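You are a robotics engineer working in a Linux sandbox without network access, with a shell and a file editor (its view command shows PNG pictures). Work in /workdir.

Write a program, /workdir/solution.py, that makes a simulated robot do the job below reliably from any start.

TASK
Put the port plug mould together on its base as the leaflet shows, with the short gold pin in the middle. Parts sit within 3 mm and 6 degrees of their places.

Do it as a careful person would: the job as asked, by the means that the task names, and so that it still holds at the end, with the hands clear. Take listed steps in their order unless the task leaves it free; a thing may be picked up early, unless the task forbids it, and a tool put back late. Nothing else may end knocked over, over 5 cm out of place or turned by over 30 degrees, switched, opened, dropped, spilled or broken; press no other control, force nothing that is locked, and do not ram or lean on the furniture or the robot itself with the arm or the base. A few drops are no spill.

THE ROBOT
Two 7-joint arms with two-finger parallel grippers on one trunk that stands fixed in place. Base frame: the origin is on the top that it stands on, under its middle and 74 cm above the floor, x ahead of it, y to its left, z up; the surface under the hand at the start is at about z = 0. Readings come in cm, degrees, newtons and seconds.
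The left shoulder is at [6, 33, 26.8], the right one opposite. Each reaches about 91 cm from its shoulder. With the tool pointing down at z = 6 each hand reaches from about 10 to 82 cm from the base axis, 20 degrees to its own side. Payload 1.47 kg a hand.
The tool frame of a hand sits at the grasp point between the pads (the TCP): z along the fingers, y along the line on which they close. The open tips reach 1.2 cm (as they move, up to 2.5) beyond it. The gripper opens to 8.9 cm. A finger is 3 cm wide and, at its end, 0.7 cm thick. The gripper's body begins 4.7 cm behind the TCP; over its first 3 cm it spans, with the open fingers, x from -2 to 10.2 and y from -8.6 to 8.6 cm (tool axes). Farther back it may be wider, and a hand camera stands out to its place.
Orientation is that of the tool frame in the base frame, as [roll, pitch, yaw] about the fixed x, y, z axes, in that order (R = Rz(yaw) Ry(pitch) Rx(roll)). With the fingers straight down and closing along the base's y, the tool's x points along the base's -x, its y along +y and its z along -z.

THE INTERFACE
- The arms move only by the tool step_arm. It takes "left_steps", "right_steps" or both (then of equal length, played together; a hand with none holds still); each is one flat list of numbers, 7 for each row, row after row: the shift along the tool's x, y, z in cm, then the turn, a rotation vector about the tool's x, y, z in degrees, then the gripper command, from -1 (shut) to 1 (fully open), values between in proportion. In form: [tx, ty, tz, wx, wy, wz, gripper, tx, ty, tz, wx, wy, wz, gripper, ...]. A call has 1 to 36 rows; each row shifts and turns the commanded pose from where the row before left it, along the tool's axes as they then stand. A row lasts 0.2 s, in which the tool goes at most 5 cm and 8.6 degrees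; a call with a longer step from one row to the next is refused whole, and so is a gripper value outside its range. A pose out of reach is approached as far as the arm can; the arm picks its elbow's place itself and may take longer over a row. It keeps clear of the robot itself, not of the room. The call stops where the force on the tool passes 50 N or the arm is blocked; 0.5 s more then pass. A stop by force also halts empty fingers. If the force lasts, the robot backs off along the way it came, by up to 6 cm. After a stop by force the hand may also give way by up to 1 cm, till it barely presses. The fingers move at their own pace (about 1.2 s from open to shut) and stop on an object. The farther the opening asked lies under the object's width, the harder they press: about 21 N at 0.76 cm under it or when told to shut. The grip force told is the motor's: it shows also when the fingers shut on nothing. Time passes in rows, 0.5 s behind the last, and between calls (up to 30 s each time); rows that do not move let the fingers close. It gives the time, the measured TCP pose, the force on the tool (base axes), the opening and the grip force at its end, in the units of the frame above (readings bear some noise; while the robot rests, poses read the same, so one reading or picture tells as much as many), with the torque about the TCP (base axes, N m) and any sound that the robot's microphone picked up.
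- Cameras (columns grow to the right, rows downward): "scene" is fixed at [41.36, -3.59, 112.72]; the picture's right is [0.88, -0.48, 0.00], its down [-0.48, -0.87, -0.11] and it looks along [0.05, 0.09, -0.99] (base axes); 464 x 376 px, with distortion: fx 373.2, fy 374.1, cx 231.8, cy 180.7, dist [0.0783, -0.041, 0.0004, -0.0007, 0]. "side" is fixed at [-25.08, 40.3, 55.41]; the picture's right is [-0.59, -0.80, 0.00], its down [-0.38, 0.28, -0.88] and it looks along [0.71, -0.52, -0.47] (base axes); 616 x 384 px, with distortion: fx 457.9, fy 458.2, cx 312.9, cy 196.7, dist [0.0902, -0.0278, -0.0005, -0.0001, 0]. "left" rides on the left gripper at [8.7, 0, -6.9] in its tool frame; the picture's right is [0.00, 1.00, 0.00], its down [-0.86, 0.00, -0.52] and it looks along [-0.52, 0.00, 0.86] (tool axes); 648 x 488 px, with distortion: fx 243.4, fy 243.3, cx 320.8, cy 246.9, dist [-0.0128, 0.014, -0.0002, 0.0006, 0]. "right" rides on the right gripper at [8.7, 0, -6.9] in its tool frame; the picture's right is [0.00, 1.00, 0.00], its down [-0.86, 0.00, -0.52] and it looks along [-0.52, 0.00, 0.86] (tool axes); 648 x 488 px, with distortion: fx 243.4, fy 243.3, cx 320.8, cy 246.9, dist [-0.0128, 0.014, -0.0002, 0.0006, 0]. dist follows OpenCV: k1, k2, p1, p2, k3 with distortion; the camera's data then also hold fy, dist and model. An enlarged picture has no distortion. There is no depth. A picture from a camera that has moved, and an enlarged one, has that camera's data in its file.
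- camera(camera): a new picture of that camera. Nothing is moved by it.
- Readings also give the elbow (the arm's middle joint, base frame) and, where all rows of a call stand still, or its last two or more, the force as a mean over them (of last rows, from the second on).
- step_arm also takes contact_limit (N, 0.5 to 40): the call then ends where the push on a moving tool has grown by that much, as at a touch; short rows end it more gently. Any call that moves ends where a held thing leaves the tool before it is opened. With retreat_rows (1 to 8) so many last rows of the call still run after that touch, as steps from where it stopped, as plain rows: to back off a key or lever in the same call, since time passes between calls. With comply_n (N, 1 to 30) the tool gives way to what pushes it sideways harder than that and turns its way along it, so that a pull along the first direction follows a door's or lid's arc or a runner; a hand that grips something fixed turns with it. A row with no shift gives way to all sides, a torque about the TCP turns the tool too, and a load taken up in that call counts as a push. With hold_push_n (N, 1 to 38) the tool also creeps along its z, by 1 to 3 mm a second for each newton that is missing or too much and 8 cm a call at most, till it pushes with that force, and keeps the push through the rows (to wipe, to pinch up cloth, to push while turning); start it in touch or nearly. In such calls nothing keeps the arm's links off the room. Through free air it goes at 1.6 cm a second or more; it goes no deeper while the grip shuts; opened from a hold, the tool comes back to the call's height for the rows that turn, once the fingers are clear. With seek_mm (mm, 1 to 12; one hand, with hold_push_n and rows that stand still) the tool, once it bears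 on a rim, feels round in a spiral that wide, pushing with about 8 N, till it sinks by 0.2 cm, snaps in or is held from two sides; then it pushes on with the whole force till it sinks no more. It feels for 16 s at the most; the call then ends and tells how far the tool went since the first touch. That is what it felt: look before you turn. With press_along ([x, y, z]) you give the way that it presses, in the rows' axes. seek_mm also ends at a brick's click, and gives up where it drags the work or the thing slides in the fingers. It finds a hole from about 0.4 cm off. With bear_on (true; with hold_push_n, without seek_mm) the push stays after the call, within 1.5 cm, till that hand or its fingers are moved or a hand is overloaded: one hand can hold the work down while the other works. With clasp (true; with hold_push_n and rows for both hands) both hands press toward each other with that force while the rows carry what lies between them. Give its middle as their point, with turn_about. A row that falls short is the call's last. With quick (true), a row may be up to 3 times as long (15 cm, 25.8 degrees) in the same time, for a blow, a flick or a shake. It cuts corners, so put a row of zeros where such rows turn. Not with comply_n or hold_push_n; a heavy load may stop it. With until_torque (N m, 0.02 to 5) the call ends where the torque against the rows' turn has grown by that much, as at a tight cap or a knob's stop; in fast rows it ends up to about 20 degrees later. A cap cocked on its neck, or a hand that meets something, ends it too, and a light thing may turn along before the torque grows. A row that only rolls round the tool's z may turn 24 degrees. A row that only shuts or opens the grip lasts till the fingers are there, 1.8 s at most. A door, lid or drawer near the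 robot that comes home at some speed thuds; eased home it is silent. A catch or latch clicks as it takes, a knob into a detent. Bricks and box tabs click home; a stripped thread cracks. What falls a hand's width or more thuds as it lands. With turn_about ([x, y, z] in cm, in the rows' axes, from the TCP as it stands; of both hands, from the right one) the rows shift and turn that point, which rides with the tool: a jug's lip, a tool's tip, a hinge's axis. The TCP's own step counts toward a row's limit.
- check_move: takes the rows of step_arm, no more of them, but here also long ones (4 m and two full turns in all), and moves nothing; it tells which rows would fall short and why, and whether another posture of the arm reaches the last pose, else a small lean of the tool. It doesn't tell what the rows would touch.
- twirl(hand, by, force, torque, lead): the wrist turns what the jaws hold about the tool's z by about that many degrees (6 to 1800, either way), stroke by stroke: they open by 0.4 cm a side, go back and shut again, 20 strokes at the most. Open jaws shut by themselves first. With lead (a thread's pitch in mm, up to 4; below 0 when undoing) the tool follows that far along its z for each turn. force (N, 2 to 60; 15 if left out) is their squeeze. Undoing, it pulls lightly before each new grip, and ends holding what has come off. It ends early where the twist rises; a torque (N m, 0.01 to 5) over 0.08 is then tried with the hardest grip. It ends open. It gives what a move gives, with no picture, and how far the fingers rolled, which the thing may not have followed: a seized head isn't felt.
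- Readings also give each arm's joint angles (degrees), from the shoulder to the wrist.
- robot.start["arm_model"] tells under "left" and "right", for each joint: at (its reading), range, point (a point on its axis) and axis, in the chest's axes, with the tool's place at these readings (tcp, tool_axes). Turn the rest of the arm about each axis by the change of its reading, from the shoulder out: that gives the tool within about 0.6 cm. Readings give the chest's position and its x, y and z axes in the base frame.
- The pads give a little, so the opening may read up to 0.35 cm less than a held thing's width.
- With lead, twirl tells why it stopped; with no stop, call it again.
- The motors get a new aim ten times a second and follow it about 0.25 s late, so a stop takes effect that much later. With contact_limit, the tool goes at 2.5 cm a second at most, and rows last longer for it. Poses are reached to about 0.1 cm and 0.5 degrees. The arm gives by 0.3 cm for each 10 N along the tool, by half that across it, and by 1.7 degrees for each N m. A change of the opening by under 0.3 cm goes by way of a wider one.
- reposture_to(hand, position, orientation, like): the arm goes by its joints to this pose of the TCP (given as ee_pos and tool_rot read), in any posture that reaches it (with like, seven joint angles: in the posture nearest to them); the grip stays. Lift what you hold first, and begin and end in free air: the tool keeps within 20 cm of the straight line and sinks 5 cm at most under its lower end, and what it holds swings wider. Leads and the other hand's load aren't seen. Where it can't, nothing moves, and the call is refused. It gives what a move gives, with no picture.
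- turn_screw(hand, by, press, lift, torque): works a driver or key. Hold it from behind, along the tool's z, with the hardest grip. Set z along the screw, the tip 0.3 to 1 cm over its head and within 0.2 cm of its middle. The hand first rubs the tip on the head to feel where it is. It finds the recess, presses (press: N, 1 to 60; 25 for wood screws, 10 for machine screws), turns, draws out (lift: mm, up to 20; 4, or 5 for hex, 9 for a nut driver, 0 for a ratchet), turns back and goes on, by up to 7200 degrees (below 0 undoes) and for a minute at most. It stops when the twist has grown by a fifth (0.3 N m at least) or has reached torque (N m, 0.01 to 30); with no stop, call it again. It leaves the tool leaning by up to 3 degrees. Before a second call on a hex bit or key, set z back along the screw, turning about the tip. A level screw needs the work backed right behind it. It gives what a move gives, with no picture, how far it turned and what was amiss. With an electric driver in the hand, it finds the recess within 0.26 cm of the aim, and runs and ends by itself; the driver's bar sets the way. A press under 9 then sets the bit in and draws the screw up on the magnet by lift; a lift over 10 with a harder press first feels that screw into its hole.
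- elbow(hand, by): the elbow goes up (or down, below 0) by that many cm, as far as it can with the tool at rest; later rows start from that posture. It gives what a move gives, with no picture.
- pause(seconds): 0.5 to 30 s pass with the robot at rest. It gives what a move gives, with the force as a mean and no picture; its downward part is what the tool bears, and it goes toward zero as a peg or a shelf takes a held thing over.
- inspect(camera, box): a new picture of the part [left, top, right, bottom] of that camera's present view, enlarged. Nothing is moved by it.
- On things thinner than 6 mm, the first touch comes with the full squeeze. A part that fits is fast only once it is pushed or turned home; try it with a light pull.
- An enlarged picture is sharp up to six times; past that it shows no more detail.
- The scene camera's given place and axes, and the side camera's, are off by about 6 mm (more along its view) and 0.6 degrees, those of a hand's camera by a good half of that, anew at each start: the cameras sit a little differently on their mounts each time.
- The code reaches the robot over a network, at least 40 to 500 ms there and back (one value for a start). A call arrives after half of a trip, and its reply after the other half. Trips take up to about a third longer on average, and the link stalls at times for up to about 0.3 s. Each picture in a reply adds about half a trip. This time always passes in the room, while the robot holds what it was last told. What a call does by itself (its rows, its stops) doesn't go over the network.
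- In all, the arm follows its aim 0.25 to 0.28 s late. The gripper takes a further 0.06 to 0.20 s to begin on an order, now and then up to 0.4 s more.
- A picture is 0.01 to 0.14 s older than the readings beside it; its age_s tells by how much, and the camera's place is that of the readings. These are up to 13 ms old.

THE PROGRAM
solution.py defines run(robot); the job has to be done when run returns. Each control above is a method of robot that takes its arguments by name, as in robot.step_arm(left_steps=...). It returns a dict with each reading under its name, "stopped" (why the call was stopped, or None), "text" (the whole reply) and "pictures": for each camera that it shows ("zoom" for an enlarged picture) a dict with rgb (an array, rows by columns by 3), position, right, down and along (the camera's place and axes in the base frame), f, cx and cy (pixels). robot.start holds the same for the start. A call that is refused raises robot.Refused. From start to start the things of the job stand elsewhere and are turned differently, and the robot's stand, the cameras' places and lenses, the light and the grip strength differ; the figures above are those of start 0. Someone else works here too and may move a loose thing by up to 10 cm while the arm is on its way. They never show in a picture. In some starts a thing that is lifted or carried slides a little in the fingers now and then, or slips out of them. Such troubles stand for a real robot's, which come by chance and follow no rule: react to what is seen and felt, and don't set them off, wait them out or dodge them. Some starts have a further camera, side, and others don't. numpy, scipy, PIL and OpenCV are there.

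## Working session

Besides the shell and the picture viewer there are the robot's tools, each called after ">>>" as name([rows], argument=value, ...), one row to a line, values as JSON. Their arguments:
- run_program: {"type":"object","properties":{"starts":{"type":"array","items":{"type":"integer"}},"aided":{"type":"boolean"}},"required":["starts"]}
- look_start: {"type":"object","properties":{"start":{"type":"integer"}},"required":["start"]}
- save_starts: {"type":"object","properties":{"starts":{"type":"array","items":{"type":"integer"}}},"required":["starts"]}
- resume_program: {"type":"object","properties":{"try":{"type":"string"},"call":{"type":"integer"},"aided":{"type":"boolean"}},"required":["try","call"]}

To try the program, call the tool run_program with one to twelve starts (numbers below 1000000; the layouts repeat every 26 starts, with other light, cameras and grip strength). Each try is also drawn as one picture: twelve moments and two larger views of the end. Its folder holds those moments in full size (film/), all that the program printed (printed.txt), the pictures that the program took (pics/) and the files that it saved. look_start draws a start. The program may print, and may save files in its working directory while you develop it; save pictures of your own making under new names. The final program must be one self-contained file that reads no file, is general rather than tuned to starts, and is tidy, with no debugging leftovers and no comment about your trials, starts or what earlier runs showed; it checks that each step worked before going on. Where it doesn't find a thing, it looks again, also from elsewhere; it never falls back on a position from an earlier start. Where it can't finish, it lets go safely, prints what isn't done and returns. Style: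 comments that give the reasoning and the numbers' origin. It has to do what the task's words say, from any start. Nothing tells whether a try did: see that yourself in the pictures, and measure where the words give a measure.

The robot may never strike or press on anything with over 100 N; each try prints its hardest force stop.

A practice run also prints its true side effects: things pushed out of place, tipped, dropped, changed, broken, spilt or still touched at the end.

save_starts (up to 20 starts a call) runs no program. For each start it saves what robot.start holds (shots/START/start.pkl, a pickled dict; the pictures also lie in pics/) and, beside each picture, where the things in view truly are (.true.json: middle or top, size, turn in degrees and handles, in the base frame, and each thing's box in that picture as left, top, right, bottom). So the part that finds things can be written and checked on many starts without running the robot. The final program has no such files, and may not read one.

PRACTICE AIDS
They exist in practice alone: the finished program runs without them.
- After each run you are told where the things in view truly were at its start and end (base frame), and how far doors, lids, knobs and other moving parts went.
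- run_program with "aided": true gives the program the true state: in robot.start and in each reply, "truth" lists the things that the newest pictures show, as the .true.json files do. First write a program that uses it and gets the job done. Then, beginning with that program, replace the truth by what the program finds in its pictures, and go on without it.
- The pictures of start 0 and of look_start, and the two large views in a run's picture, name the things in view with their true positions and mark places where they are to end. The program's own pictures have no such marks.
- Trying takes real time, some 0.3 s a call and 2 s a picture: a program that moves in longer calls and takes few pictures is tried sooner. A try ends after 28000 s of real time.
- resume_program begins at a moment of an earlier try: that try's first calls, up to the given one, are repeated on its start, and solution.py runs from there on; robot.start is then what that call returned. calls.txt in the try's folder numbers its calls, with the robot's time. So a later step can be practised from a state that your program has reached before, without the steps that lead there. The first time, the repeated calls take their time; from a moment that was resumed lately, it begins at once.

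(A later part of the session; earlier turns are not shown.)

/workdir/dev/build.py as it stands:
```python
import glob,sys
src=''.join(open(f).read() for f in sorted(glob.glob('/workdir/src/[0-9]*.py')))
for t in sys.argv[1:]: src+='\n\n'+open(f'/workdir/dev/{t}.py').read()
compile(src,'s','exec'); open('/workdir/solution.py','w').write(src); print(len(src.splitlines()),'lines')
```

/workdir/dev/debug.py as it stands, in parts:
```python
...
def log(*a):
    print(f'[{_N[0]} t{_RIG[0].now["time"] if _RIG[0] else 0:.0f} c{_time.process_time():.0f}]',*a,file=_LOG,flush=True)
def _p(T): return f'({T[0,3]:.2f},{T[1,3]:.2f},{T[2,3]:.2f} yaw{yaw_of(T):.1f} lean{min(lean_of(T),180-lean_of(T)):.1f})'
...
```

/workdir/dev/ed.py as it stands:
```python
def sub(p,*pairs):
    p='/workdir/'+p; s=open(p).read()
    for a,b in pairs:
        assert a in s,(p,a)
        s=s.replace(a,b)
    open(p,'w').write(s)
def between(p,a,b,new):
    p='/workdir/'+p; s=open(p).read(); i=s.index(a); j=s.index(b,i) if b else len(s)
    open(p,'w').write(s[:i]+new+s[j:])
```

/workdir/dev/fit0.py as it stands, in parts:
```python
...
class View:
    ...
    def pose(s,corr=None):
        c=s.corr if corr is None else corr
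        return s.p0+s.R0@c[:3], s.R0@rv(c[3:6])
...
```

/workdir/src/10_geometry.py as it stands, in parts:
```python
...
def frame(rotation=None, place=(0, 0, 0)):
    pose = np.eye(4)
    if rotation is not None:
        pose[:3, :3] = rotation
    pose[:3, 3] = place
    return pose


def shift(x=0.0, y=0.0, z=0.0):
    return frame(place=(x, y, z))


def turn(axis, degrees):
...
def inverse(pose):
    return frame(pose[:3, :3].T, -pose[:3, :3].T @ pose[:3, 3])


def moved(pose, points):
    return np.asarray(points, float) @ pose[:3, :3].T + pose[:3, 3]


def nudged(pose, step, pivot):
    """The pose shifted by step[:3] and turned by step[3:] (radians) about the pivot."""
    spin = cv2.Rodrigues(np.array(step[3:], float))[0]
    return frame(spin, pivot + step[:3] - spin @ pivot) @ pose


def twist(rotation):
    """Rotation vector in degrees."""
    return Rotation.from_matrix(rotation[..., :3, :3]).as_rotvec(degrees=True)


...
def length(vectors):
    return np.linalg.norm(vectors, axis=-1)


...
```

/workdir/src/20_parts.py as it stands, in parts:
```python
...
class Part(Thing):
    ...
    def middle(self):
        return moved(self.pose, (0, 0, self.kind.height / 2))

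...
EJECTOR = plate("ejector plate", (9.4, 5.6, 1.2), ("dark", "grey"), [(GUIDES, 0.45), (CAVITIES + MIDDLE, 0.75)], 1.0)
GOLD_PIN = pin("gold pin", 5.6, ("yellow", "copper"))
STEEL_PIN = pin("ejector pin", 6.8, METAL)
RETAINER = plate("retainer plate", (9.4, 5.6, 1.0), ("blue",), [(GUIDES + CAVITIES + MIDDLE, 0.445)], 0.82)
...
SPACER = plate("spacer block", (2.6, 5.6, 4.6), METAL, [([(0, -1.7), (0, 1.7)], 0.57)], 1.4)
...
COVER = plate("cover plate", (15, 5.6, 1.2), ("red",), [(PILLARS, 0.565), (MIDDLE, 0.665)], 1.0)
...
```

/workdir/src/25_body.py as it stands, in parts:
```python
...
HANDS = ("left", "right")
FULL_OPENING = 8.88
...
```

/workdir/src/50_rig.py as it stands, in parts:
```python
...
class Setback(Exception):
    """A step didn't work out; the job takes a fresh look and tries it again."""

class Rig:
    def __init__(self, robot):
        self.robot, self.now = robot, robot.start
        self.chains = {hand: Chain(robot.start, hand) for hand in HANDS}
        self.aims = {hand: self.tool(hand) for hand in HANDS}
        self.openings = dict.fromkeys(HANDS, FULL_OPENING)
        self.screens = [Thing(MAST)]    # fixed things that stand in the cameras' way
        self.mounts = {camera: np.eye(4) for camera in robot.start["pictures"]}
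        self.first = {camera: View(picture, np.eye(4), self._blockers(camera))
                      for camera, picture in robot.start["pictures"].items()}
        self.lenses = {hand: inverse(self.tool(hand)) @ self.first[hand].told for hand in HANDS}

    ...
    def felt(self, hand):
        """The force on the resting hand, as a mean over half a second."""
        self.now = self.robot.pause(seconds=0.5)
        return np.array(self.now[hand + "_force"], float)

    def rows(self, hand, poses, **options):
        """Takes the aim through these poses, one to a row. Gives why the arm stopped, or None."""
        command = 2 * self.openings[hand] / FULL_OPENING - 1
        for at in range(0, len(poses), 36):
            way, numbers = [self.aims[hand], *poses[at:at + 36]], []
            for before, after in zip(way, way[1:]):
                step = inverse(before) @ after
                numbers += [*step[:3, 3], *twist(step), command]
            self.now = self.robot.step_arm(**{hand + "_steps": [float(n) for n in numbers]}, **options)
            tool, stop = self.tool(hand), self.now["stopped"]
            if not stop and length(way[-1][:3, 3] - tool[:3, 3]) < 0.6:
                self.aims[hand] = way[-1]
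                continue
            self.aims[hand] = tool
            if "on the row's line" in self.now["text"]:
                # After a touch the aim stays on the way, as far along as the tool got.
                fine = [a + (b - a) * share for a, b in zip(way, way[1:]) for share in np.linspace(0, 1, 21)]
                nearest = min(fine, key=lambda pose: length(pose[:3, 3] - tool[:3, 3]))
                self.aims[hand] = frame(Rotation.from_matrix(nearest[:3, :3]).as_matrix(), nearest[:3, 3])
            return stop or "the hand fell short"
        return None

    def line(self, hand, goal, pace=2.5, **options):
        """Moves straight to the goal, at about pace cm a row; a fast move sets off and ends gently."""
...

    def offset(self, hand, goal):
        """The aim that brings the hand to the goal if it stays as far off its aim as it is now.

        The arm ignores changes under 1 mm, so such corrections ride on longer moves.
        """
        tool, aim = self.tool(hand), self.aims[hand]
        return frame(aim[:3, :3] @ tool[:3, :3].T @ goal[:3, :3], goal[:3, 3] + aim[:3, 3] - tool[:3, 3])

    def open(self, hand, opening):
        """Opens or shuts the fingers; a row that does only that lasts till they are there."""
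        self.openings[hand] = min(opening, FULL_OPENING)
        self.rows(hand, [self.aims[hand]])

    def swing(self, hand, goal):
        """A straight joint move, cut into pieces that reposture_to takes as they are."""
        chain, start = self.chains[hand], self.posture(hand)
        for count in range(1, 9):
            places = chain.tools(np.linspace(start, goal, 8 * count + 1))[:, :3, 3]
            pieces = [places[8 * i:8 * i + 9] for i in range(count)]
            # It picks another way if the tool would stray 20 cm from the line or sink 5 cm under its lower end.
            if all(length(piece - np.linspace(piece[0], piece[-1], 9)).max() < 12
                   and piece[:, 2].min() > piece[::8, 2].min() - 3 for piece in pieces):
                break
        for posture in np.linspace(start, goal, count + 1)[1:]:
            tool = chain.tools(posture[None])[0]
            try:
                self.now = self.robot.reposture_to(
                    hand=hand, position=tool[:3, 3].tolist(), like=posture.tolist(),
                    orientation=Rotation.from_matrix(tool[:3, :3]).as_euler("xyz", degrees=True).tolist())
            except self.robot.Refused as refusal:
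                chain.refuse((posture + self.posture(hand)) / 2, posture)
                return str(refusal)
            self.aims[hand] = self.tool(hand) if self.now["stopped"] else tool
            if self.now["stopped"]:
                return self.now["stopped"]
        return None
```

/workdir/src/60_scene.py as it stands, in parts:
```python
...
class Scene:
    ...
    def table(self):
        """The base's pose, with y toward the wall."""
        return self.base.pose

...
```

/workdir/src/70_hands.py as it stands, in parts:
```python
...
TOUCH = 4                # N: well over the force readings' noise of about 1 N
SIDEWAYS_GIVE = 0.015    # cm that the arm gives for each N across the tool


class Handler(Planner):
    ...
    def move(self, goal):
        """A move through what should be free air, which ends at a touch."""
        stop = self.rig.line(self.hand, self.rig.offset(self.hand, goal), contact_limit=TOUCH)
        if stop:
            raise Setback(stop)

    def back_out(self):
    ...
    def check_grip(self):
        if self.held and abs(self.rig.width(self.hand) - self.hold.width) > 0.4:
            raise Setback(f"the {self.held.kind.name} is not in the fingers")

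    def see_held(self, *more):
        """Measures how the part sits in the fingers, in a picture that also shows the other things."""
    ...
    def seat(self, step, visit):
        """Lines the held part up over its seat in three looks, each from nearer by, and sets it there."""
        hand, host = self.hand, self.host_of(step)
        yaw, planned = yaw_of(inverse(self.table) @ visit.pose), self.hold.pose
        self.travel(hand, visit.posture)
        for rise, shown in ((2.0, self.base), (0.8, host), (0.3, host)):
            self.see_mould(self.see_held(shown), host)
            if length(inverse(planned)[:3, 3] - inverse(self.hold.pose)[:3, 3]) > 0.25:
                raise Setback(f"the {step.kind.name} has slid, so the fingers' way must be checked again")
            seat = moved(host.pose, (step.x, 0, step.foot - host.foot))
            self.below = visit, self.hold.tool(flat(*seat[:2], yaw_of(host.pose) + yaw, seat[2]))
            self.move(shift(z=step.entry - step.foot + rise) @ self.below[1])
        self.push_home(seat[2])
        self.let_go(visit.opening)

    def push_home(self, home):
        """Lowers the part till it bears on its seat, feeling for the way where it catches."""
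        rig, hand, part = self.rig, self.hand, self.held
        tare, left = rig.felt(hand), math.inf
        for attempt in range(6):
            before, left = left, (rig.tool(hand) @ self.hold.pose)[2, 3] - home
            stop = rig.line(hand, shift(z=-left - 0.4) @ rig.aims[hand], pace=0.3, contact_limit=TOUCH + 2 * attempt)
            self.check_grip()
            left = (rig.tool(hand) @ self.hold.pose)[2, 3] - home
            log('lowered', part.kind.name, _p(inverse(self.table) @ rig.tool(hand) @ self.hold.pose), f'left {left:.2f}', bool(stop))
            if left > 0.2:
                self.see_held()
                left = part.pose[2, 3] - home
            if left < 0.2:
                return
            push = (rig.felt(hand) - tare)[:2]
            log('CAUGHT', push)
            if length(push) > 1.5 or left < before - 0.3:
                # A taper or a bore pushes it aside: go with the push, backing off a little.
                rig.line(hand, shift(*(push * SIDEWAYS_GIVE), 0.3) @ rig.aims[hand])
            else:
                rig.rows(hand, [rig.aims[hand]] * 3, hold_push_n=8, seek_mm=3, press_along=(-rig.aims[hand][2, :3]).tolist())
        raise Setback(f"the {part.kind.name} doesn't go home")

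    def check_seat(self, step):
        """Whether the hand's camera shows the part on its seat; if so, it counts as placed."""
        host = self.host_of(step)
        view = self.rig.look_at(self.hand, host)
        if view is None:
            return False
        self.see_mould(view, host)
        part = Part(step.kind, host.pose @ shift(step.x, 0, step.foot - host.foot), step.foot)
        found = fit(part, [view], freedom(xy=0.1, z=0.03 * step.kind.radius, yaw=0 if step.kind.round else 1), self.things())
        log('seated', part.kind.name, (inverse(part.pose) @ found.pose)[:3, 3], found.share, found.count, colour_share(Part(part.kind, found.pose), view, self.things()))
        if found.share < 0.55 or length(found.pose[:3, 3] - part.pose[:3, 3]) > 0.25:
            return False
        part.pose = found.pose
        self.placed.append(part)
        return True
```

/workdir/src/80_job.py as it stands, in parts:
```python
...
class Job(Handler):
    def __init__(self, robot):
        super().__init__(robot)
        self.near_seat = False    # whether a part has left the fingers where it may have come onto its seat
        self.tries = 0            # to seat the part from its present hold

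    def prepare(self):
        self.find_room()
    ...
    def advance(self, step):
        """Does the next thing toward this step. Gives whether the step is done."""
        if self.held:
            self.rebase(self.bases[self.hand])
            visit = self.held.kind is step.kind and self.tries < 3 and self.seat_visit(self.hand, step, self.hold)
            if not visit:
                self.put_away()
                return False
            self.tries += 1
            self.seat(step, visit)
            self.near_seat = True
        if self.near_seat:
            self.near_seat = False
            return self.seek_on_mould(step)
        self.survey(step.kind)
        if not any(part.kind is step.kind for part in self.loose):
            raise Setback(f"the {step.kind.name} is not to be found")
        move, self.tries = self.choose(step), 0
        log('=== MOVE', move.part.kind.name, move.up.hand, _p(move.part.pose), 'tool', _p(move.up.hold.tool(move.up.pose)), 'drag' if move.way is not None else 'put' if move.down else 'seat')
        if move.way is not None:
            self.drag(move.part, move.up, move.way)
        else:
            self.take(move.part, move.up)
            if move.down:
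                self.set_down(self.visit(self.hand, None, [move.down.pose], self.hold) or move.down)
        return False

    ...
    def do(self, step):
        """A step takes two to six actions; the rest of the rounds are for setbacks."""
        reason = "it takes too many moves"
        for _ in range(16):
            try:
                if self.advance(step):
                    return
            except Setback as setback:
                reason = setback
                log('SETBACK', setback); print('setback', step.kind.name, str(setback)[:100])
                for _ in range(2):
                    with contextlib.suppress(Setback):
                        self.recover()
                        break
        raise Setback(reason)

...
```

```bash
cd /workdir; cat > tmp/e1.py <<'EOF'
exec(open('/workdir/dev/ed.py').read())
sub('src/50_rig.py',
("""        self.openings = dict.fromkeys(HANDS, FULL_OPENING)
""","""        self.samples = dict.fromkeys(HANDS, 1)    # how many readings the aim is known from
        self.openings = dict.fromkeys(HANDS, FULL_OPENING)
"""),
("""            if not stop and length(way[-1][:3, 3] - tool[:3, 3]) < 0.6:
                self.aims[hand] = way[-1]
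                continue
            self.aims[hand] = tool
            if "on the row's line" in self.now["text"]:
                # After a touch the aim stays on the way, as far along as the tool got.
                fine = [a + (b - a) * share for a, b in zip(way, way[1:]) for share in np.linspace(0, 1, 21)]
                nearest = min(fine, key=lambda pose: length(pose[:3, 3] - tool[:3, 3]))
                self.aims[hand] = frame(Rotation.from_matrix(nearest[:3, :3]).as_matrix(), nearest[:3, 3])
            return stop or "the hand fell short"
        return None
""","""            short = length(way[-1][:3, 3] - tool[:3, 3]) > 0.6
            if "on the row's line" in self.now["text"]:
                # After a touch the aim stays on the way, as far along as the tool got.
                fine = [a + (b - a) * share for a, b in zip(way, way[1:]) for share in np.linspace(0, 1, 21)]
                nearest = min(fine, key=lambda pose: length(pose[:3, 3] - tool[:3, 3]))
                self.aims[hand] = frame(Rotation.from_matrix(nearest[:3, :3]).as_matrix(), nearest[:3, 3])
            elif stop or short or set(options) - {"contact_limit"}:
                self.aims[hand], self.samples[hand] = tool, 0
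            else:
                self.aims[hand] = way[-1]
            if stop or short:
                return stop or "the hand fell short"
        return None
"""),
("""    def offset(self, hand, goal):
        \"\"\"The aim that brings the hand to the goal if it stays as far off its aim as it is now.

        The arm ignores changes under 1 mm, so such corrections ride on longer moves.
        \"\"\"
        tool, aim = self.tool(hand), self.aims[hand]
        return frame(aim[:3, :3] @ tool[:3, :3].T @ goal[:3, :3], goal[:3, 3] + aim[:3, 3] - tool[:3, 3])
""","""    def sample(self, hand):
        \"\"\"Learns from the free hand's pose where its aim is.

        The joints go in steps, which put the hand some 0.5 mm off its aim at random; so one reading counts only in part.
        \"\"\"
        self.samples[hand] = min(self.samples[hand] + 1, 5)
        tool, aim = self.tool(hand), self.aims[hand]
        error = np.append((tool - aim)[:3, 3], np.radians(twist(tool @ inverse(aim))))
        self.aims[hand] = nudged(aim, error / self.samples[hand], aim[:3, 3])
"""),
("""            self.aims[hand] = self.tool(hand) if self.now["stopped"] else tool
            if self.now["stopped"]:
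                return self.now["stopped"]
""","""            if self.now["stopped"]:
                self.aims[hand], self.samples[hand] = self.tool(hand), 0
                return self.now["stopped"]
            self.aims[hand], self.samples[hand] = tool, 3
"""))
sub('src/70_hands.py',
("""        stop = self.rig.line(self.hand, self.rig.offset(self.hand, goal), contact_limit=TOUCH)
        if stop:
            raise Setback(stop)
""","""        stop = self.rig.line(self.hand, goal, contact_limit=TOUCH)
        if stop:
            raise Setback(stop)
        self.rig.sample(self.hand)
"""),
("""        self.push_home(seat[2])
""","""        self.push_home(step, self.below[1])
"""))
between('src/70_hands.py','    def push_home(','    def check_seat(','''    def push_home(self, step, end):
        """Lowers the part till it bears on its seat. Where it catches, it is lifted a little and tried again."""
        rig, hand, part = self.rig, self.hand, self.held
        tare, depth = rig.felt(hand), step.entry - step.foot
        centre, taps, left = end, itertools.cycle(TAPS), depth
        aim = centre
        for attempt in range(14):
            # Near the entry it may meet a rim, so the push is light; farther in it only rubs.
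            low = max(depth - 0.5, -0.25) if left > depth - 0.3 else -0.25
            stop = rig.line(hand, shift(z=low) @ aim, pace=0.2 if left > depth - 0.3 else 0.5, contact_limit=7 if left > depth - 0.3 else 12)
            self.check_grip()
            tool = rig.tool(hand)
            left = (tool - end)[2, 3]
            push = (rig.felt(hand) - tare)
            log('lowered', part.kind.name, _p(inverse(self.table) @ rig.tool(hand) @ self.hold.pose), 'off', (tool-end)[:2,3], f'left {left:.2f} of {depth:.1f}', bool(stop), push)
            if left < 0.17:
                return
            push = push[:2]
            if length(push) > 1.5:
                # A taper or a bore pushes it toward the middle.
                centre = aim = shift(*((tool - end)[:2, 3] + 0.04 * push / length(push))) @ end
            elif left <= depth - 0.3:
                centre = shift(*(tool - end)[:2, 3]) @ end
                aim = shift(*0.5 * next(taps)) @ centre if stop else centre
            else:
                aim = shift(*next(taps)) @ centre
            if stop or left > depth - 0.3:
                log('CAUGHT')
                if attempt % 4 == 3:
                    self.see_held()
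                rig.line(hand, shift(z=left + 0.3) @ aim)
        raise Setback(f"the {part.kind.name} doesn't go home")

''')
sub('src/70_hands.py',("SIDEWAYS_GIVE = 0.015    # cm that the arm gives for each N across the tool\n",
"""# Where to try a part that has landed on a rim: the bores leave 0.5 mm all round, and the aim is good to about 1 mm.
TAPS = [np.zeros(2)] + [moved(turn("z", 137.5 * n), (0.065 * math.sqrt(n), 0, 0))[:2] for n in range(1, 9)]
"""))
sub('src/80_job.py',("""            raise Setback(f"the {step.kind.name} is not to be found")
""","""            self.searches += 1
            raise (Setback if self.searches % 2 else Stuck)(f"the {step.kind.name} is not to be found")
"""),("""        self.tries = 0            # to seat the part from its present hold
""","""        self.tries = 0            # to seat the part from its present hold
        self.searches = 0
"""),("    except Setback as setback:\n        print(f\"Stopped","    except (Setback, Stuck) as setback:\n        print(f\"Stopped"))
sub('src/50_rig.py',("class Rig:\n",'class Stuck(Exception):\n    """There is nothing more to try."""\n\n\nclass Rig:\n'))
EOF
python3 tmp/e1.py; cat > dev/exp6.py <<'EOF'
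# ---- experiment: ways to get past a chamfer ----
if _os.getcwd().split('start')[-1] in ('16','20','10'):
    _ph=Handler.push_home; _done=set()
    def push_home(s,step,end):
        rig,hand=s.rig,s.hand; depth=step.entry-step.foot
        if step.kind not in _done and step.kind not in (STEEL_PIN,COVER):
            _done.add(step.kind); tare=rig.felt(hand); R=s.table[:3,:3]
            variants='ac' if step.kind in (RETAINER,) else 'abc' if step.kind in (EJECTOR,GOLD_PIN,SPACER) else 'a'
            for v in variants:
                for off in ((0,0),(0.13,0),(0,-0.13),(-0.13,0.13)):
                    aim=shift(*(R@(*off,0)))@end
                    rig.line(hand,shift(z=depth+0.3)@aim); rig.sample(hand)
                    before=R.T@(rig.tool(hand)-end)[:3,3]; t0=rig.now['time']; low=max(depth-0.8,-0.25); mid=None
                    try:
                        if v=='a': stop=rig.line(hand,shift(z=low)@aim,pace=0.15,comply_n=1.5,contact_limit=8)
                        elif v=='b': stop=rig.rows(hand,[rig.aims[hand]]*6,comply_n=2,hold_push_n=5,press_along=(-rig.aims[hand][2,:3]).tolist())
                        else:
                            rig.rows(hand,[shift(z=depth+z)@aim for z in (0.1,-0.1,-0.3,-0.3,-0.3,-0.3)],contact_limit=14)
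                            mid=(R.T@(rig.tool(hand)-end)[:3,3]-(0,0,depth),R.T@(np.array(rig.now[hand+'_force'])-tare))
                            stop=rig.line(hand,shift(z=low)@aim,pace=0.15,contact_limit=10)
                    except rig.robot.Refused as e: continue
                    T=rig.tool(hand); t1=rig.now['time']; txt=rig.now['text']
                    log('TRIAL',step.kind.name,v,off,'before',before[:2],'after',R.T@(T-end)[:3,3]-(0,0,depth),'rot',R.T@twist(T@inverse(end)),'F',R.T@(rig.felt(hand)-tare),f'dt{t1-t0:.1f}',mid or '',(stop or '')[:60])
                    if off==(0.13,0): log('TEXT',txt.replace('\n',' | '))
                    rig.line(hand,shift(z=depth+0.4-(T-end)[2,3])@rig.aims[hand],pace=0.5); rig.sample(hand)
                s.see_held()
            rig.line(hand,shift(z=depth+0.3)@end); rig.sample(hand)
        _ph(s,step,end)
    Handler.push_home=push_home
EOF
python3 dev/build.py debug exp6; free -m
```

```text
2061 lines
               total        used        free      shared  buff/cache   available
Mem:            3984         248        3825          13          69        3736
Swap:              0           0           0
```

>>> run_program(starts=[16,20,10,18,0,9])

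```text
start 16: the program ran to its end; ended at 812 s after 642 calls; force stops 0; side effects: none; picture: runs/014_start16/film.png
truly, at the start (base frame, cm): ejector plate middle [71.0, 25.7, 0.6], turned -61.0 degrees; retainer plate middle [61.3, 49.0, 0.5], turned 82.0 degrees; core plate middle [54.7, 15.8, 0.9], turned -127.0 degrees; cavity plate middle [46.6, 37.3, 1.1], turned 159.0 degrees; cover plate middle [33.3, 28.5, 0.6], turned -162.0 degrees; sprue puller middle [31.1, -0.5, 5.4], turned -150.0 degrees; spacer block middle [8.1, -21.9, 2.3], turned -170.0 degrees; ejector pin middle [35.0, 1.7, 6.0], turned -150.0 degrees; return spring middle [28.4, -15.2, 1.2], turned 122.0 degrees; core insert middle [25.1, 5.3, 1.0], turned -116.0 degrees; spacer block middle [-6.3, -9.4, 2.3], turned -112.0 degrees; ejector pin middle [27.2, -2.8, 6.0], turned -150.0 degrees; return spring middle [21.6, 8.7, 1.2], turned 144.0 degrees; core insert middle [16.2, 5.1, 1.0], turned -158.0 degrees; sprue bush middle [43.4, 6.9, 2.3], turned 82.0 degrees; locating ring middle [20.4, -13.4, 0.6], turned 64.0 degrees
truly, at the end (base frame, cm): ejector plate middle [34.6, 14.1, 2.2], turned -135.0 degrees; retainer plate middle [37.4, 12.8, 4.4], turned 45.0 degrees; core plate middle [54.7, 15.8, 0.9], turned -127.0 degrees; cavity plate middle [46.6, 37.3, 1.1], turned 159.0 degrees; cover plate middle [33.3, 28.5, 0.6], turned -162.0 degrees; sprue puller middle [36.9, 15.4, 3.2], turned -62.0 degrees; spacer block middle [8.1, -21.9, 2.3], turned -170.0 degrees; ejector pin middle [36.5, 19.3, 3.2], turned 124.0 degrees; return spring middle [28.4, -15.2, 1.2], turned 122.0 degrees; core insert middle [25.1, 5.3, 1.0], turned -116.0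 degrees; spacer block middle [-6.3, -9.4, 2.3], turned -112.0 degrees; ejector pin middle [33.2, 12.7, 5.8], turned -125.0 degrees; return spring middle [21.6, 8.7, 1.2], turned 144.0 degrees; core insert middle [16.2, 5.1, 1.0], turned -158.0 degrees; sprue bush middle [43.4, 6.9, 2.3], turned 82.0 degrees; locating ring middle [20.4, -13.4, 0.6], turned 64.0 degrees
setback ejector plate the ejector plate has slid, so the fingers' way must be checked again
setback gold pin the gold pin has slid, so the fingers' way must be checked again
setback retainer plate the retainer plate doesn't go home
setback retainer plate the retainer plate doesn't go home
setback retainer plate the retainer plate is not in the fingers
setback retainer plate the retainer plate is not to be found
Stopped: the retainer plate is not to be found. Not fitted: retainer plate, spring, spring, spacer block, spacer block, core plate, core insert, core insert, cavity plate, cover plate, sprue bush, locating ring.

start 20: the program ran to its end; ended at 1210 s after 1035 calls; force stops 0; side effects: none; picture: runs/014_start20/film.png
truly, at the start (base frame, cm): ejector plate middle [61.5, 46.6, 0.6], turned 15.0 degrees; retainer plate middle [72.0, 37.1, 0.5], turned -133.0 degrees; core plate middle [69.8, 21.8, 0.9], turned 120.0 degrees; cavity plate middle [52.8, 31.7, 1.1], turned -59.0 degrees; cover plate middle [30.5, 30.8, 0.6], turned 19.0 degrees; sprue puller middle [33.8, -7.0, 5.4], turned -145.0 degrees; spacer block middle [47.4, 5.4, 2.3], turned -31.0 degrees; ejector pin middle [37.5, -4.4, 6.0], turned -145.0 degrees; return spring middle [9.8, -0.9, 1.2], turned -119.0 degrees; core insert middle [39.5, 3.2, 1.0], turned -136.0 degrees; spacer block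 middle [11.0, -19.5, 2.3], turned -164.0 degrees; ejector pin middle [30.1, -9.6, 6.0], turned -145.0 degrees; return spring middle [12.0, 20.1, 1.2], turned 40.0 degrees; core insert middle [21.2, -0.7, 1.0], turned 0.0 degrees; sprue bush middle [9.1, 8.1, 2.3], turned -175.0 degrees; locating ring middle [18.1, 21.9, 0.6], turned -37.0 degrees
truly, at the end (base frame, cm): ejector plate middle [34.7, 14.1, 2.2], turned 45.0 degrees; retainer plate middle [72.0, 37.1, 0.5], turned -133.0 degrees; core plate middle [69.8, 21.8, 0.9], turned 120.0 degrees; cavity plate middle [52.8, 31.7, 1.1], turned -59.0 degrees; cover plate middle [30.5, 30.8, 0.6], turned 19.0 degrees; sprue puller middle [34.8, 14.2, 5.2], turned -123.0 degrees; spacer block middle [47.4, 5.4, 2.3], turned -31.0 degrees; ejector pin middle [32.9, 19.6, 1.9], turned 56.0 degrees; return spring middle [9.8, -0.9, 1.2], turned -119.0 degrees; core insert middle [39.5, 3.2, 1.0], turned -136.0 degrees; spacer block middle [11.0, -19.5, 2.3], turned -164.0 degrees; ejector pin middle [36.1, 15.5, 5.8], turned -57.0 degrees; return spring middle [12.0, 20.1, 1.2], turned 40.0 degrees; core insert middle [21.2, -0.7, 1.0], turned 0.0 degrees; sprue bush middle [9.1, 8.1, 2.3], turned -175.0 degrees; locating ring middle [18.1, 21.9, 0.6], turned -37.0 degrees
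setback gold pin the gold pin doesn't go home
setback gold pin the gold pin doesn't go home
setback gold pin the gold pin doesn't go home
setback gold pin the spacer block has turned up in a new place
setback gold pin the gold pin doesn't go home
setback ejector pin the ejector pin doesn't go home
setback ejector pin the ejector pin doesn't go home
setback ejector pin the ejector pin doesn't go home
setback ejector pin the spacer block has turned up in a new place
setback ejector pin no way to take up the ejector pin
setback ejector pin no way to take up the ejector pin
setback ejector pin no way to take up the ejector pin
setback ejector pin no way to take up the ejector pin
setback ejector pin no way to take up the ejector pin
setback ejector pin no way to take up the ejector pin
setback ejector pin no way to take up the ejector pin
setback ejector pin no way to take up the ejector pin
setback ejector pin no way to take up the ejector pin
setback ejector pin no way to take up the ejector pin
setback ejector pin no way to take up the ejector pin
setback ejector pin no way to take up the ejector pin
setback ejector pin no way to take up the ejector pin
setback ejector pin no way to take up the ejector pin
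setback ejector pin no way to take up the ejector pin
setback ejector pin no way to take up the ejector pin
Stopped: no way to take up the ejector pin. Not fitted: ejector pin, retainer plate, spring, spring, spacer block, spacer block, core plate, core insert, core insert, cavity plate, cover plate, sprue bush, locating ring.

start 10: the program ran to its end; ended at 840 s after 678 calls; force stops 0; side effects: none; picture: runs/014_start10/film.png
truly, at the start (base frame, cm): ejector plate middle [78.1, -22.2, 0.6], turned -49.0 degrees; retainer plate middle [81.9, 7.1, 0.5], turned 159.0 degrees; core plate middle [51.4, -9.5, 0.9], turned 11.0 degrees; cavity plate middle [76.2, 17.1, 1.1], turned 170.0 degrees; cover plate middle [71.1, -0.5, 0.6], turned -96.0 degrees; sprue puller middle [27.5, -11.5, 5.4], turned -180.0 degrees; spacer block middle [55.7, 21.4, 2.3], turned -150.0 degrees; ejector pin middle [32.0, -11.5, 6.0], turned -180.0 degrees; return spring middle [52.1, 13.5, 1.2], turned -48.0 degrees; core insert middle [19.2, 9.8, 1.0], turned -38.0 degrees; spacer block middle [22.0, -1.1, 2.3], turned -135.0 degrees; ejector pin middle [23.0, -11.5, 6.0], turned -180.0 degrees; return spring middle [23.6, 7.8, 1.2], turned 12.0 degrees; core insert middle [36.0, 5.1, 1.0], turned 9.0 degrees; sprue bush middle [31.2, 14.9, 2.3], turned -167.0 degrees; locating ring middle [38.8, -13.8, 0.6], turned -67.0 degrees
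truly, at the end (base frame, cm): ejector plate middle [49.5, 0.6, 2.2], turned -180.0 degrees; retainer plate middle [81.9, 7.1, 0.5], turned 159.0 degrees; core plate middle [51.4, -9.5, 0.9], turned 11.0 degrees; cavity plate middle [76.2, 17.1, 1.1], turned 170.0 degrees; cover plate middle [71.1, -0.5, 0.6], turned -96.0 degrees; sprue puller middle [47.9, 2.2, 3.2], turned -133.0 degrees; spacer block middle [55.7, 21.4, 2.3], turned -150.0 degrees; ejector pin middle [32.0, -11.5, 6.0], turned -180.0 degrees; return spring middle [52.1, 13.5, 1.2], turned -48.0 degrees; core insert middle [19.2, 9.8, 1.0], turned -38.0 degrees; spacer block middle [22.0, -1.1, 2.3], turned -135.0 degrees; ejector pin middle [23.0, -11.5, 6.0], turned -180.0 degrees; return spring middle [23.6, 7.8, 1.2], turned 12.0 degrees; core insert middle [36.0, 5.1, 1.0], turned 9.0 degrees; sprue bush middle [31.2, 14.9, 2.3], turned -167.0 degrees; locating ring middle [38.8, -13.8, 0.6], turned -67.0 degrees
setback ejector plate it found no way there; nothing moved
setback ejector plate it found no way there; nothing moved
setback ejector plate it found no way there; nothing moved
setback gold pin the gold pin is not to be found
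Stopped: the gold pin is not to be found. Not fitted: gold pin, ejector pin, ejector pin, retainer plate, spring, spring, spacer block, spacer block, core plate, core insert, core insert, cavity plate, cover plate, sprue bush, locating ring.

start 18: the program ran to its end; ended at 494 s after 572 calls; force stops 0; side effects: none; picture: runs/014_start18/film.png
truly, at the start (base frame, cm): ejector plate middle [59.4, 43.4, 0.6], turned -104.0 degrees; retainer plate middle [73.5, 27.8, 0.5], turned -26.0 degrees; core plate middle [53.6, 16.0, 0.9], turned -144.0 degrees; cavity plate middle [38.5, 40.5, 1.1], turned 121.0 degrees; cover plate middle [50.6, 29.8, 0.6], turned -141.0 degrees; sprue puller middle [26.5, -5.7, 5.4], turned -163.0 degrees; spacer block middle [34.8, 30.5, 2.3], turned -118.0 degrees; ejector pin middle [30.8, -4.4, 6.0], turned -163.0 degrees; return spring middle [13.0, -21.7, 1.2], turned -73.0 degrees; core insert middle [45.0, 20.6, 1.0], turned -134.0 degrees; spacer block middle [2.7, -13.4, 2.3], turned 59.0 degrees; ejector pin middle [22.2, -7.0, 6.0], turned -163.0 degrees; return spring middle [30.9, 24.0, 1.2], turned 107.0 degrees; core insert middle [6.2, -4.1, 1.0], turned 155.0 degrees; sprue bush middle [26.2, 14.6, 2.3], turned 158.0 degrees; locating ring middle [31.7, -23.1, 0.6], turned 7.0 degrees
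truly, at the end (base frame, cm): ejector plate middle [34.6, 14.2, 2.2], turned -135.0 degrees; retainer plate middle [73.5, 27.8, 0.5], turned -26.0 degrees; core plate middle [53.6, 16.0, 0.9], turned -144.0 degrees; cavity plate middle [38.5, 40.5, 1.1], turned 121.0 degrees; cover plate middle [50.6, 29.8, 0.6], turned -141.0 degrees; sprue puller middle [32.6, 12.8, 3.2], turned -60.0 degrees; spacer block middle [43.3, 3.3, 2.3], turned -160.0 degrees; ejector pin middle [30.8, -4.4, 6.0], turned -163.0 degrees; return spring middle [13.0, -21.7, 1.2], turned -73.0 degrees; core insert middle [45.0, 20.6, 1.0], turned -134.0 degrees; spacer block middle [2.7, -13.4, 2.3], turned 59.0 degrees; ejector pin middle [22.2, -7.0, 6.0], turned -163.0 degrees; return spring middle [30.9, 24.0, 1.2], turned 107.0 degrees; core insert middle [6.2, -4.1, 1.0], turned 155.0 degrees; sprue bush middle [26.2, 14.6, 2.3], turned 158.0 degrees; locating ring middle [31.7, -23.1, 0.6], turned 7.0 degrees
setback gold pin the gold pin has slid, so the fingers' way must be checked again
setback gold pin the gold pin is not to be found
setback gold pin the gold pin is not where it was
setback gold pin no way to take up the gold pin
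setback gold pin no way to take up the gold pin
setback gold pin no way to take up the gold pin
setback gold pin no way to take up the gold pin
setback gold pin no way to take up the gold pin
setback gold pin no way to take up the gold pin
setback gold pin no way to take up the gold pin
setback gold pin no way to take up the gold pin
setback gold pin no way to take up the gold pin
setback gold pin no way to take up the gold pin
Stopped: no way to take up the gold pin. Not fitted: gold pin, ejector pin, ejector pin, retainer plate, spring, spring, spacer block, spacer block, core plate, core insert, core insert, cavity plate, cover plate, sprue bush, locating ring.

start 0: the program ran to its end; ended at 877 s after 707 calls; force stops 0; side effects: none; picture: runs/014_start0/film.png
truly, at the start (base frame, cm): ejector plate middle [85.1, -6.8, 0.6], turned 89.0 degrees; retainer plate middle [62.7, 23.4, 0.5], turned 152.0 degrees; core plate middle [67.3, -15.5, 0.9], turned 177.0 degrees; cavity plate middle [71.9, 5.9, 1.1], turned -174.0 degrees; cover plate middle [69.2, -3.9, 0.6], turned 166.0 degrees; sprue puller middle [27.3, -12.4, 5.4], turned 175.0 degrees; spacer block middle [25.4, -28.8, 2.3], turned -53.0 degrees; ejector pin middle [31.8, -12.8, 6.0], turned 175.0 degrees; return spring middle [41.2, -11.8, 1.2], turned -92.0 degrees; core insert middle [14.2, 4.9, 1.0], turned 92.0 degrees; spacer block middle [51.0, -12.2, 2.3], turned -47.0 degrees; ejector pin middle [22.8, -11.9, 6.0], turned 175.0 degrees; return spring middle [32.4, 3.0, 1.2], turned 7.0 degrees; core insert middle [26.8, 5.9, 1.0], turned -73.0 degrees; sprue bush middle [31.4, 8.1, 2.3], turned -138.0 degrees; locating ring middle [41.2, 15.7, 0.6],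 turned -108.0 degrees
truly, at the end (base frame, cm): ejector plate middle [49.5, 0.6, 2.2], turned 0.0 degrees; retainer plate middle [49.5, 0.5, 3.3], turned -180.0 degrees; core plate middle [49.4, 0.5, 7.1], turned -180.0 degrees; cavity plate middle [49.5, 0.6, 9.1], turned -180.0 degrees; cover plate middle [49.5, 0.6, 10.8], turned -180.0 degrees; sprue puller middle [49.5, 0.6, 5.2], turned -134.0 degrees; spacer block middle [43.3, 0.6, 3.9], turned 0.0 degrees; ejector pin middle [51.5, 0.6, 5.8], turned -166.0 degrees; return spring middle [53.2, 0.6, 5.0], turned -76.0 degrees; core insert middle [47.5, 0.5, 8.2], turned 47.0 degrees; spacer block middle [55.8, 0.6, 3.9], turned 0.0 degrees; ejector pin middle [47.5, 0.6, 5.8], turned -147.0 degrees; return spring middle [45.8, 0.5, 5.0], turned 52.0 degrees; core insert middle [51.5, 0.5, 8.2], turned -104.0 degrees; sprue bush middle [49.6, 0.6, 10.3], turned -139.0 degrees; locating ring middle [49.6, 0.6, 12.0], turned -124.0 degrees
setback ejector plate the hand fell short
setback ejector pin the ejector pin doesn't go home
setback spring the spring doesn't go home
The mould is put together.

start 9: the program ran to its end; ended at 504 s after 369 calls; force stops 0; side effects: none; picture: runs/014_start9/film.png
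truly, at the start (base frame, cm): ejector plate middle [79.7, 0.7, 0.6], turned 121.0 degrees; retainer plate middle [69.0, -13.2, 0.5], turned 90.0 degrees; core plate middle [38.9, -12.4, 0.9], turned -166.0 degrees; cavity plate middle [47.9, 14.2, 1.1], turned 11.0 degrees; cover plate middle [60.1, 1.4, 0.6], turned 17.0 degrees; sprue puller middle [21.2, -12.1, 5.4], turned 178.0 degrees; spacer block middle [18.3, 28.3, 2.3], turned 134.0 degrees; ejector pin middle [25.7, -12.3, 6.0], turned 178.0 degrees; return spring middle [7.4, 2.6, 1.2], turned -78.0 degrees; core insert middle [4.6, 13.1, 1.0], turned -53.0 degrees; spacer block middle [12.5, -19.7, 2.3], turned -42.0 degrees; ejector pin middle [16.7, -12.0, 6.0], turned 178.0 degrees; return spring middle [3.3, -6.8, 1.2], turned 22.0 degrees; core insert middle [22.2, -4.9, 1.0], turned -111.0 degrees; sprue bush middle [18.4, 0.6, 2.3], turned 46.0 degrees; locating ring middle [3.8, -20.8, 0.6], turned -2.0 degrees
truly, at the end (base frame, cm): ejector plate middle [39.5, 0.5, 2.2], turned -180.0 degrees; retainer plate middle [69.0, -13.2, 0.5], turned 90.0 degrees; core plate middle [38.9, -12.4, 0.9], turned -166.0 degrees; cavity plate middle [47.9, 14.2, 1.1], turned 11.0 degrees; cover plate middle [60.1, 1.4, 0.6], turned 17.0 degrees; sprue puller middle [39.6, 0.6, 5.2], turned -146.0 degrees; spacer block middle [18.3, 28.3, 2.3], turned 134.0 degrees; ejector pin middle [38.7, -1.1, 3.2], turned 120.0 degrees; return spring middle [7.4, 2.6, 1.2], turned -78.0 degrees; core insert middle [4.6, 13.1, 1.0], turned -53.0 degrees; spacer block middle [12.5, -19.7, 2.3], turned -42.0 degrees; ejector pin middle [53.5, 28.8, 3.4], turned -86.0 degrees; return spring middle [3.3, -6.8,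 1.2], turned 22.0 degrees; core insert middle [22.2, -4.9, 1.0], turned -111.0 degrees; sprue bush middle [18.4, 0.6, 2.3], turned 46.0 degrees; locating ring middle [3.8, -20.8, 0.6], turned -2.0 degrees
setback gold pin the gold pin has slid, so the fingers' way must be checked again
setback ejector pin stopped in row 1 (left hand): the force on the tool changed by as much as was asked; the commanded p
setback ejector pin stopped in row 1 (left hand): the force on the tool changed by as much as was asked; the commanded p
setback ejector pin stopped in row 1 (left hand): the force on the tool changed by as much as was asked; the commanded p
setback ejector pin stopped in row 1 (left hand): the force on the tool changed by as much as was asked; the commanded p
setback ejector pin stopped in row 1 (left hand): the force on the tool changed by as much as was asked; the commanded p
setback ejector pin stopped in row 1 (left hand): the force on the tool changed by as much as was asked; the commanded p
setback ejector pin stopped in row 1 (left hand): the force on the tool changed by as much as was asked; the commanded p
setback ejector pin stopped in row 1 (left hand): the force on the tool changed by as much as was asked; the commanded p
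setback ejector pin stopped in row 1 (left hand): the force on the tool changed by as much as was asked; the commanded p
Stopped: stopped in row 1 (left hand): the force on the tool changed by as much as was asked; the commanded pose now lies on the row's line, as far along as the tool got. Not fitted: ejector pin, ejector pin, retainer plate, spring, spring, spacer block, spacer block, core plate, core insert, core insert, cavity plate, cover plate, sprue bush, locating ring.
```

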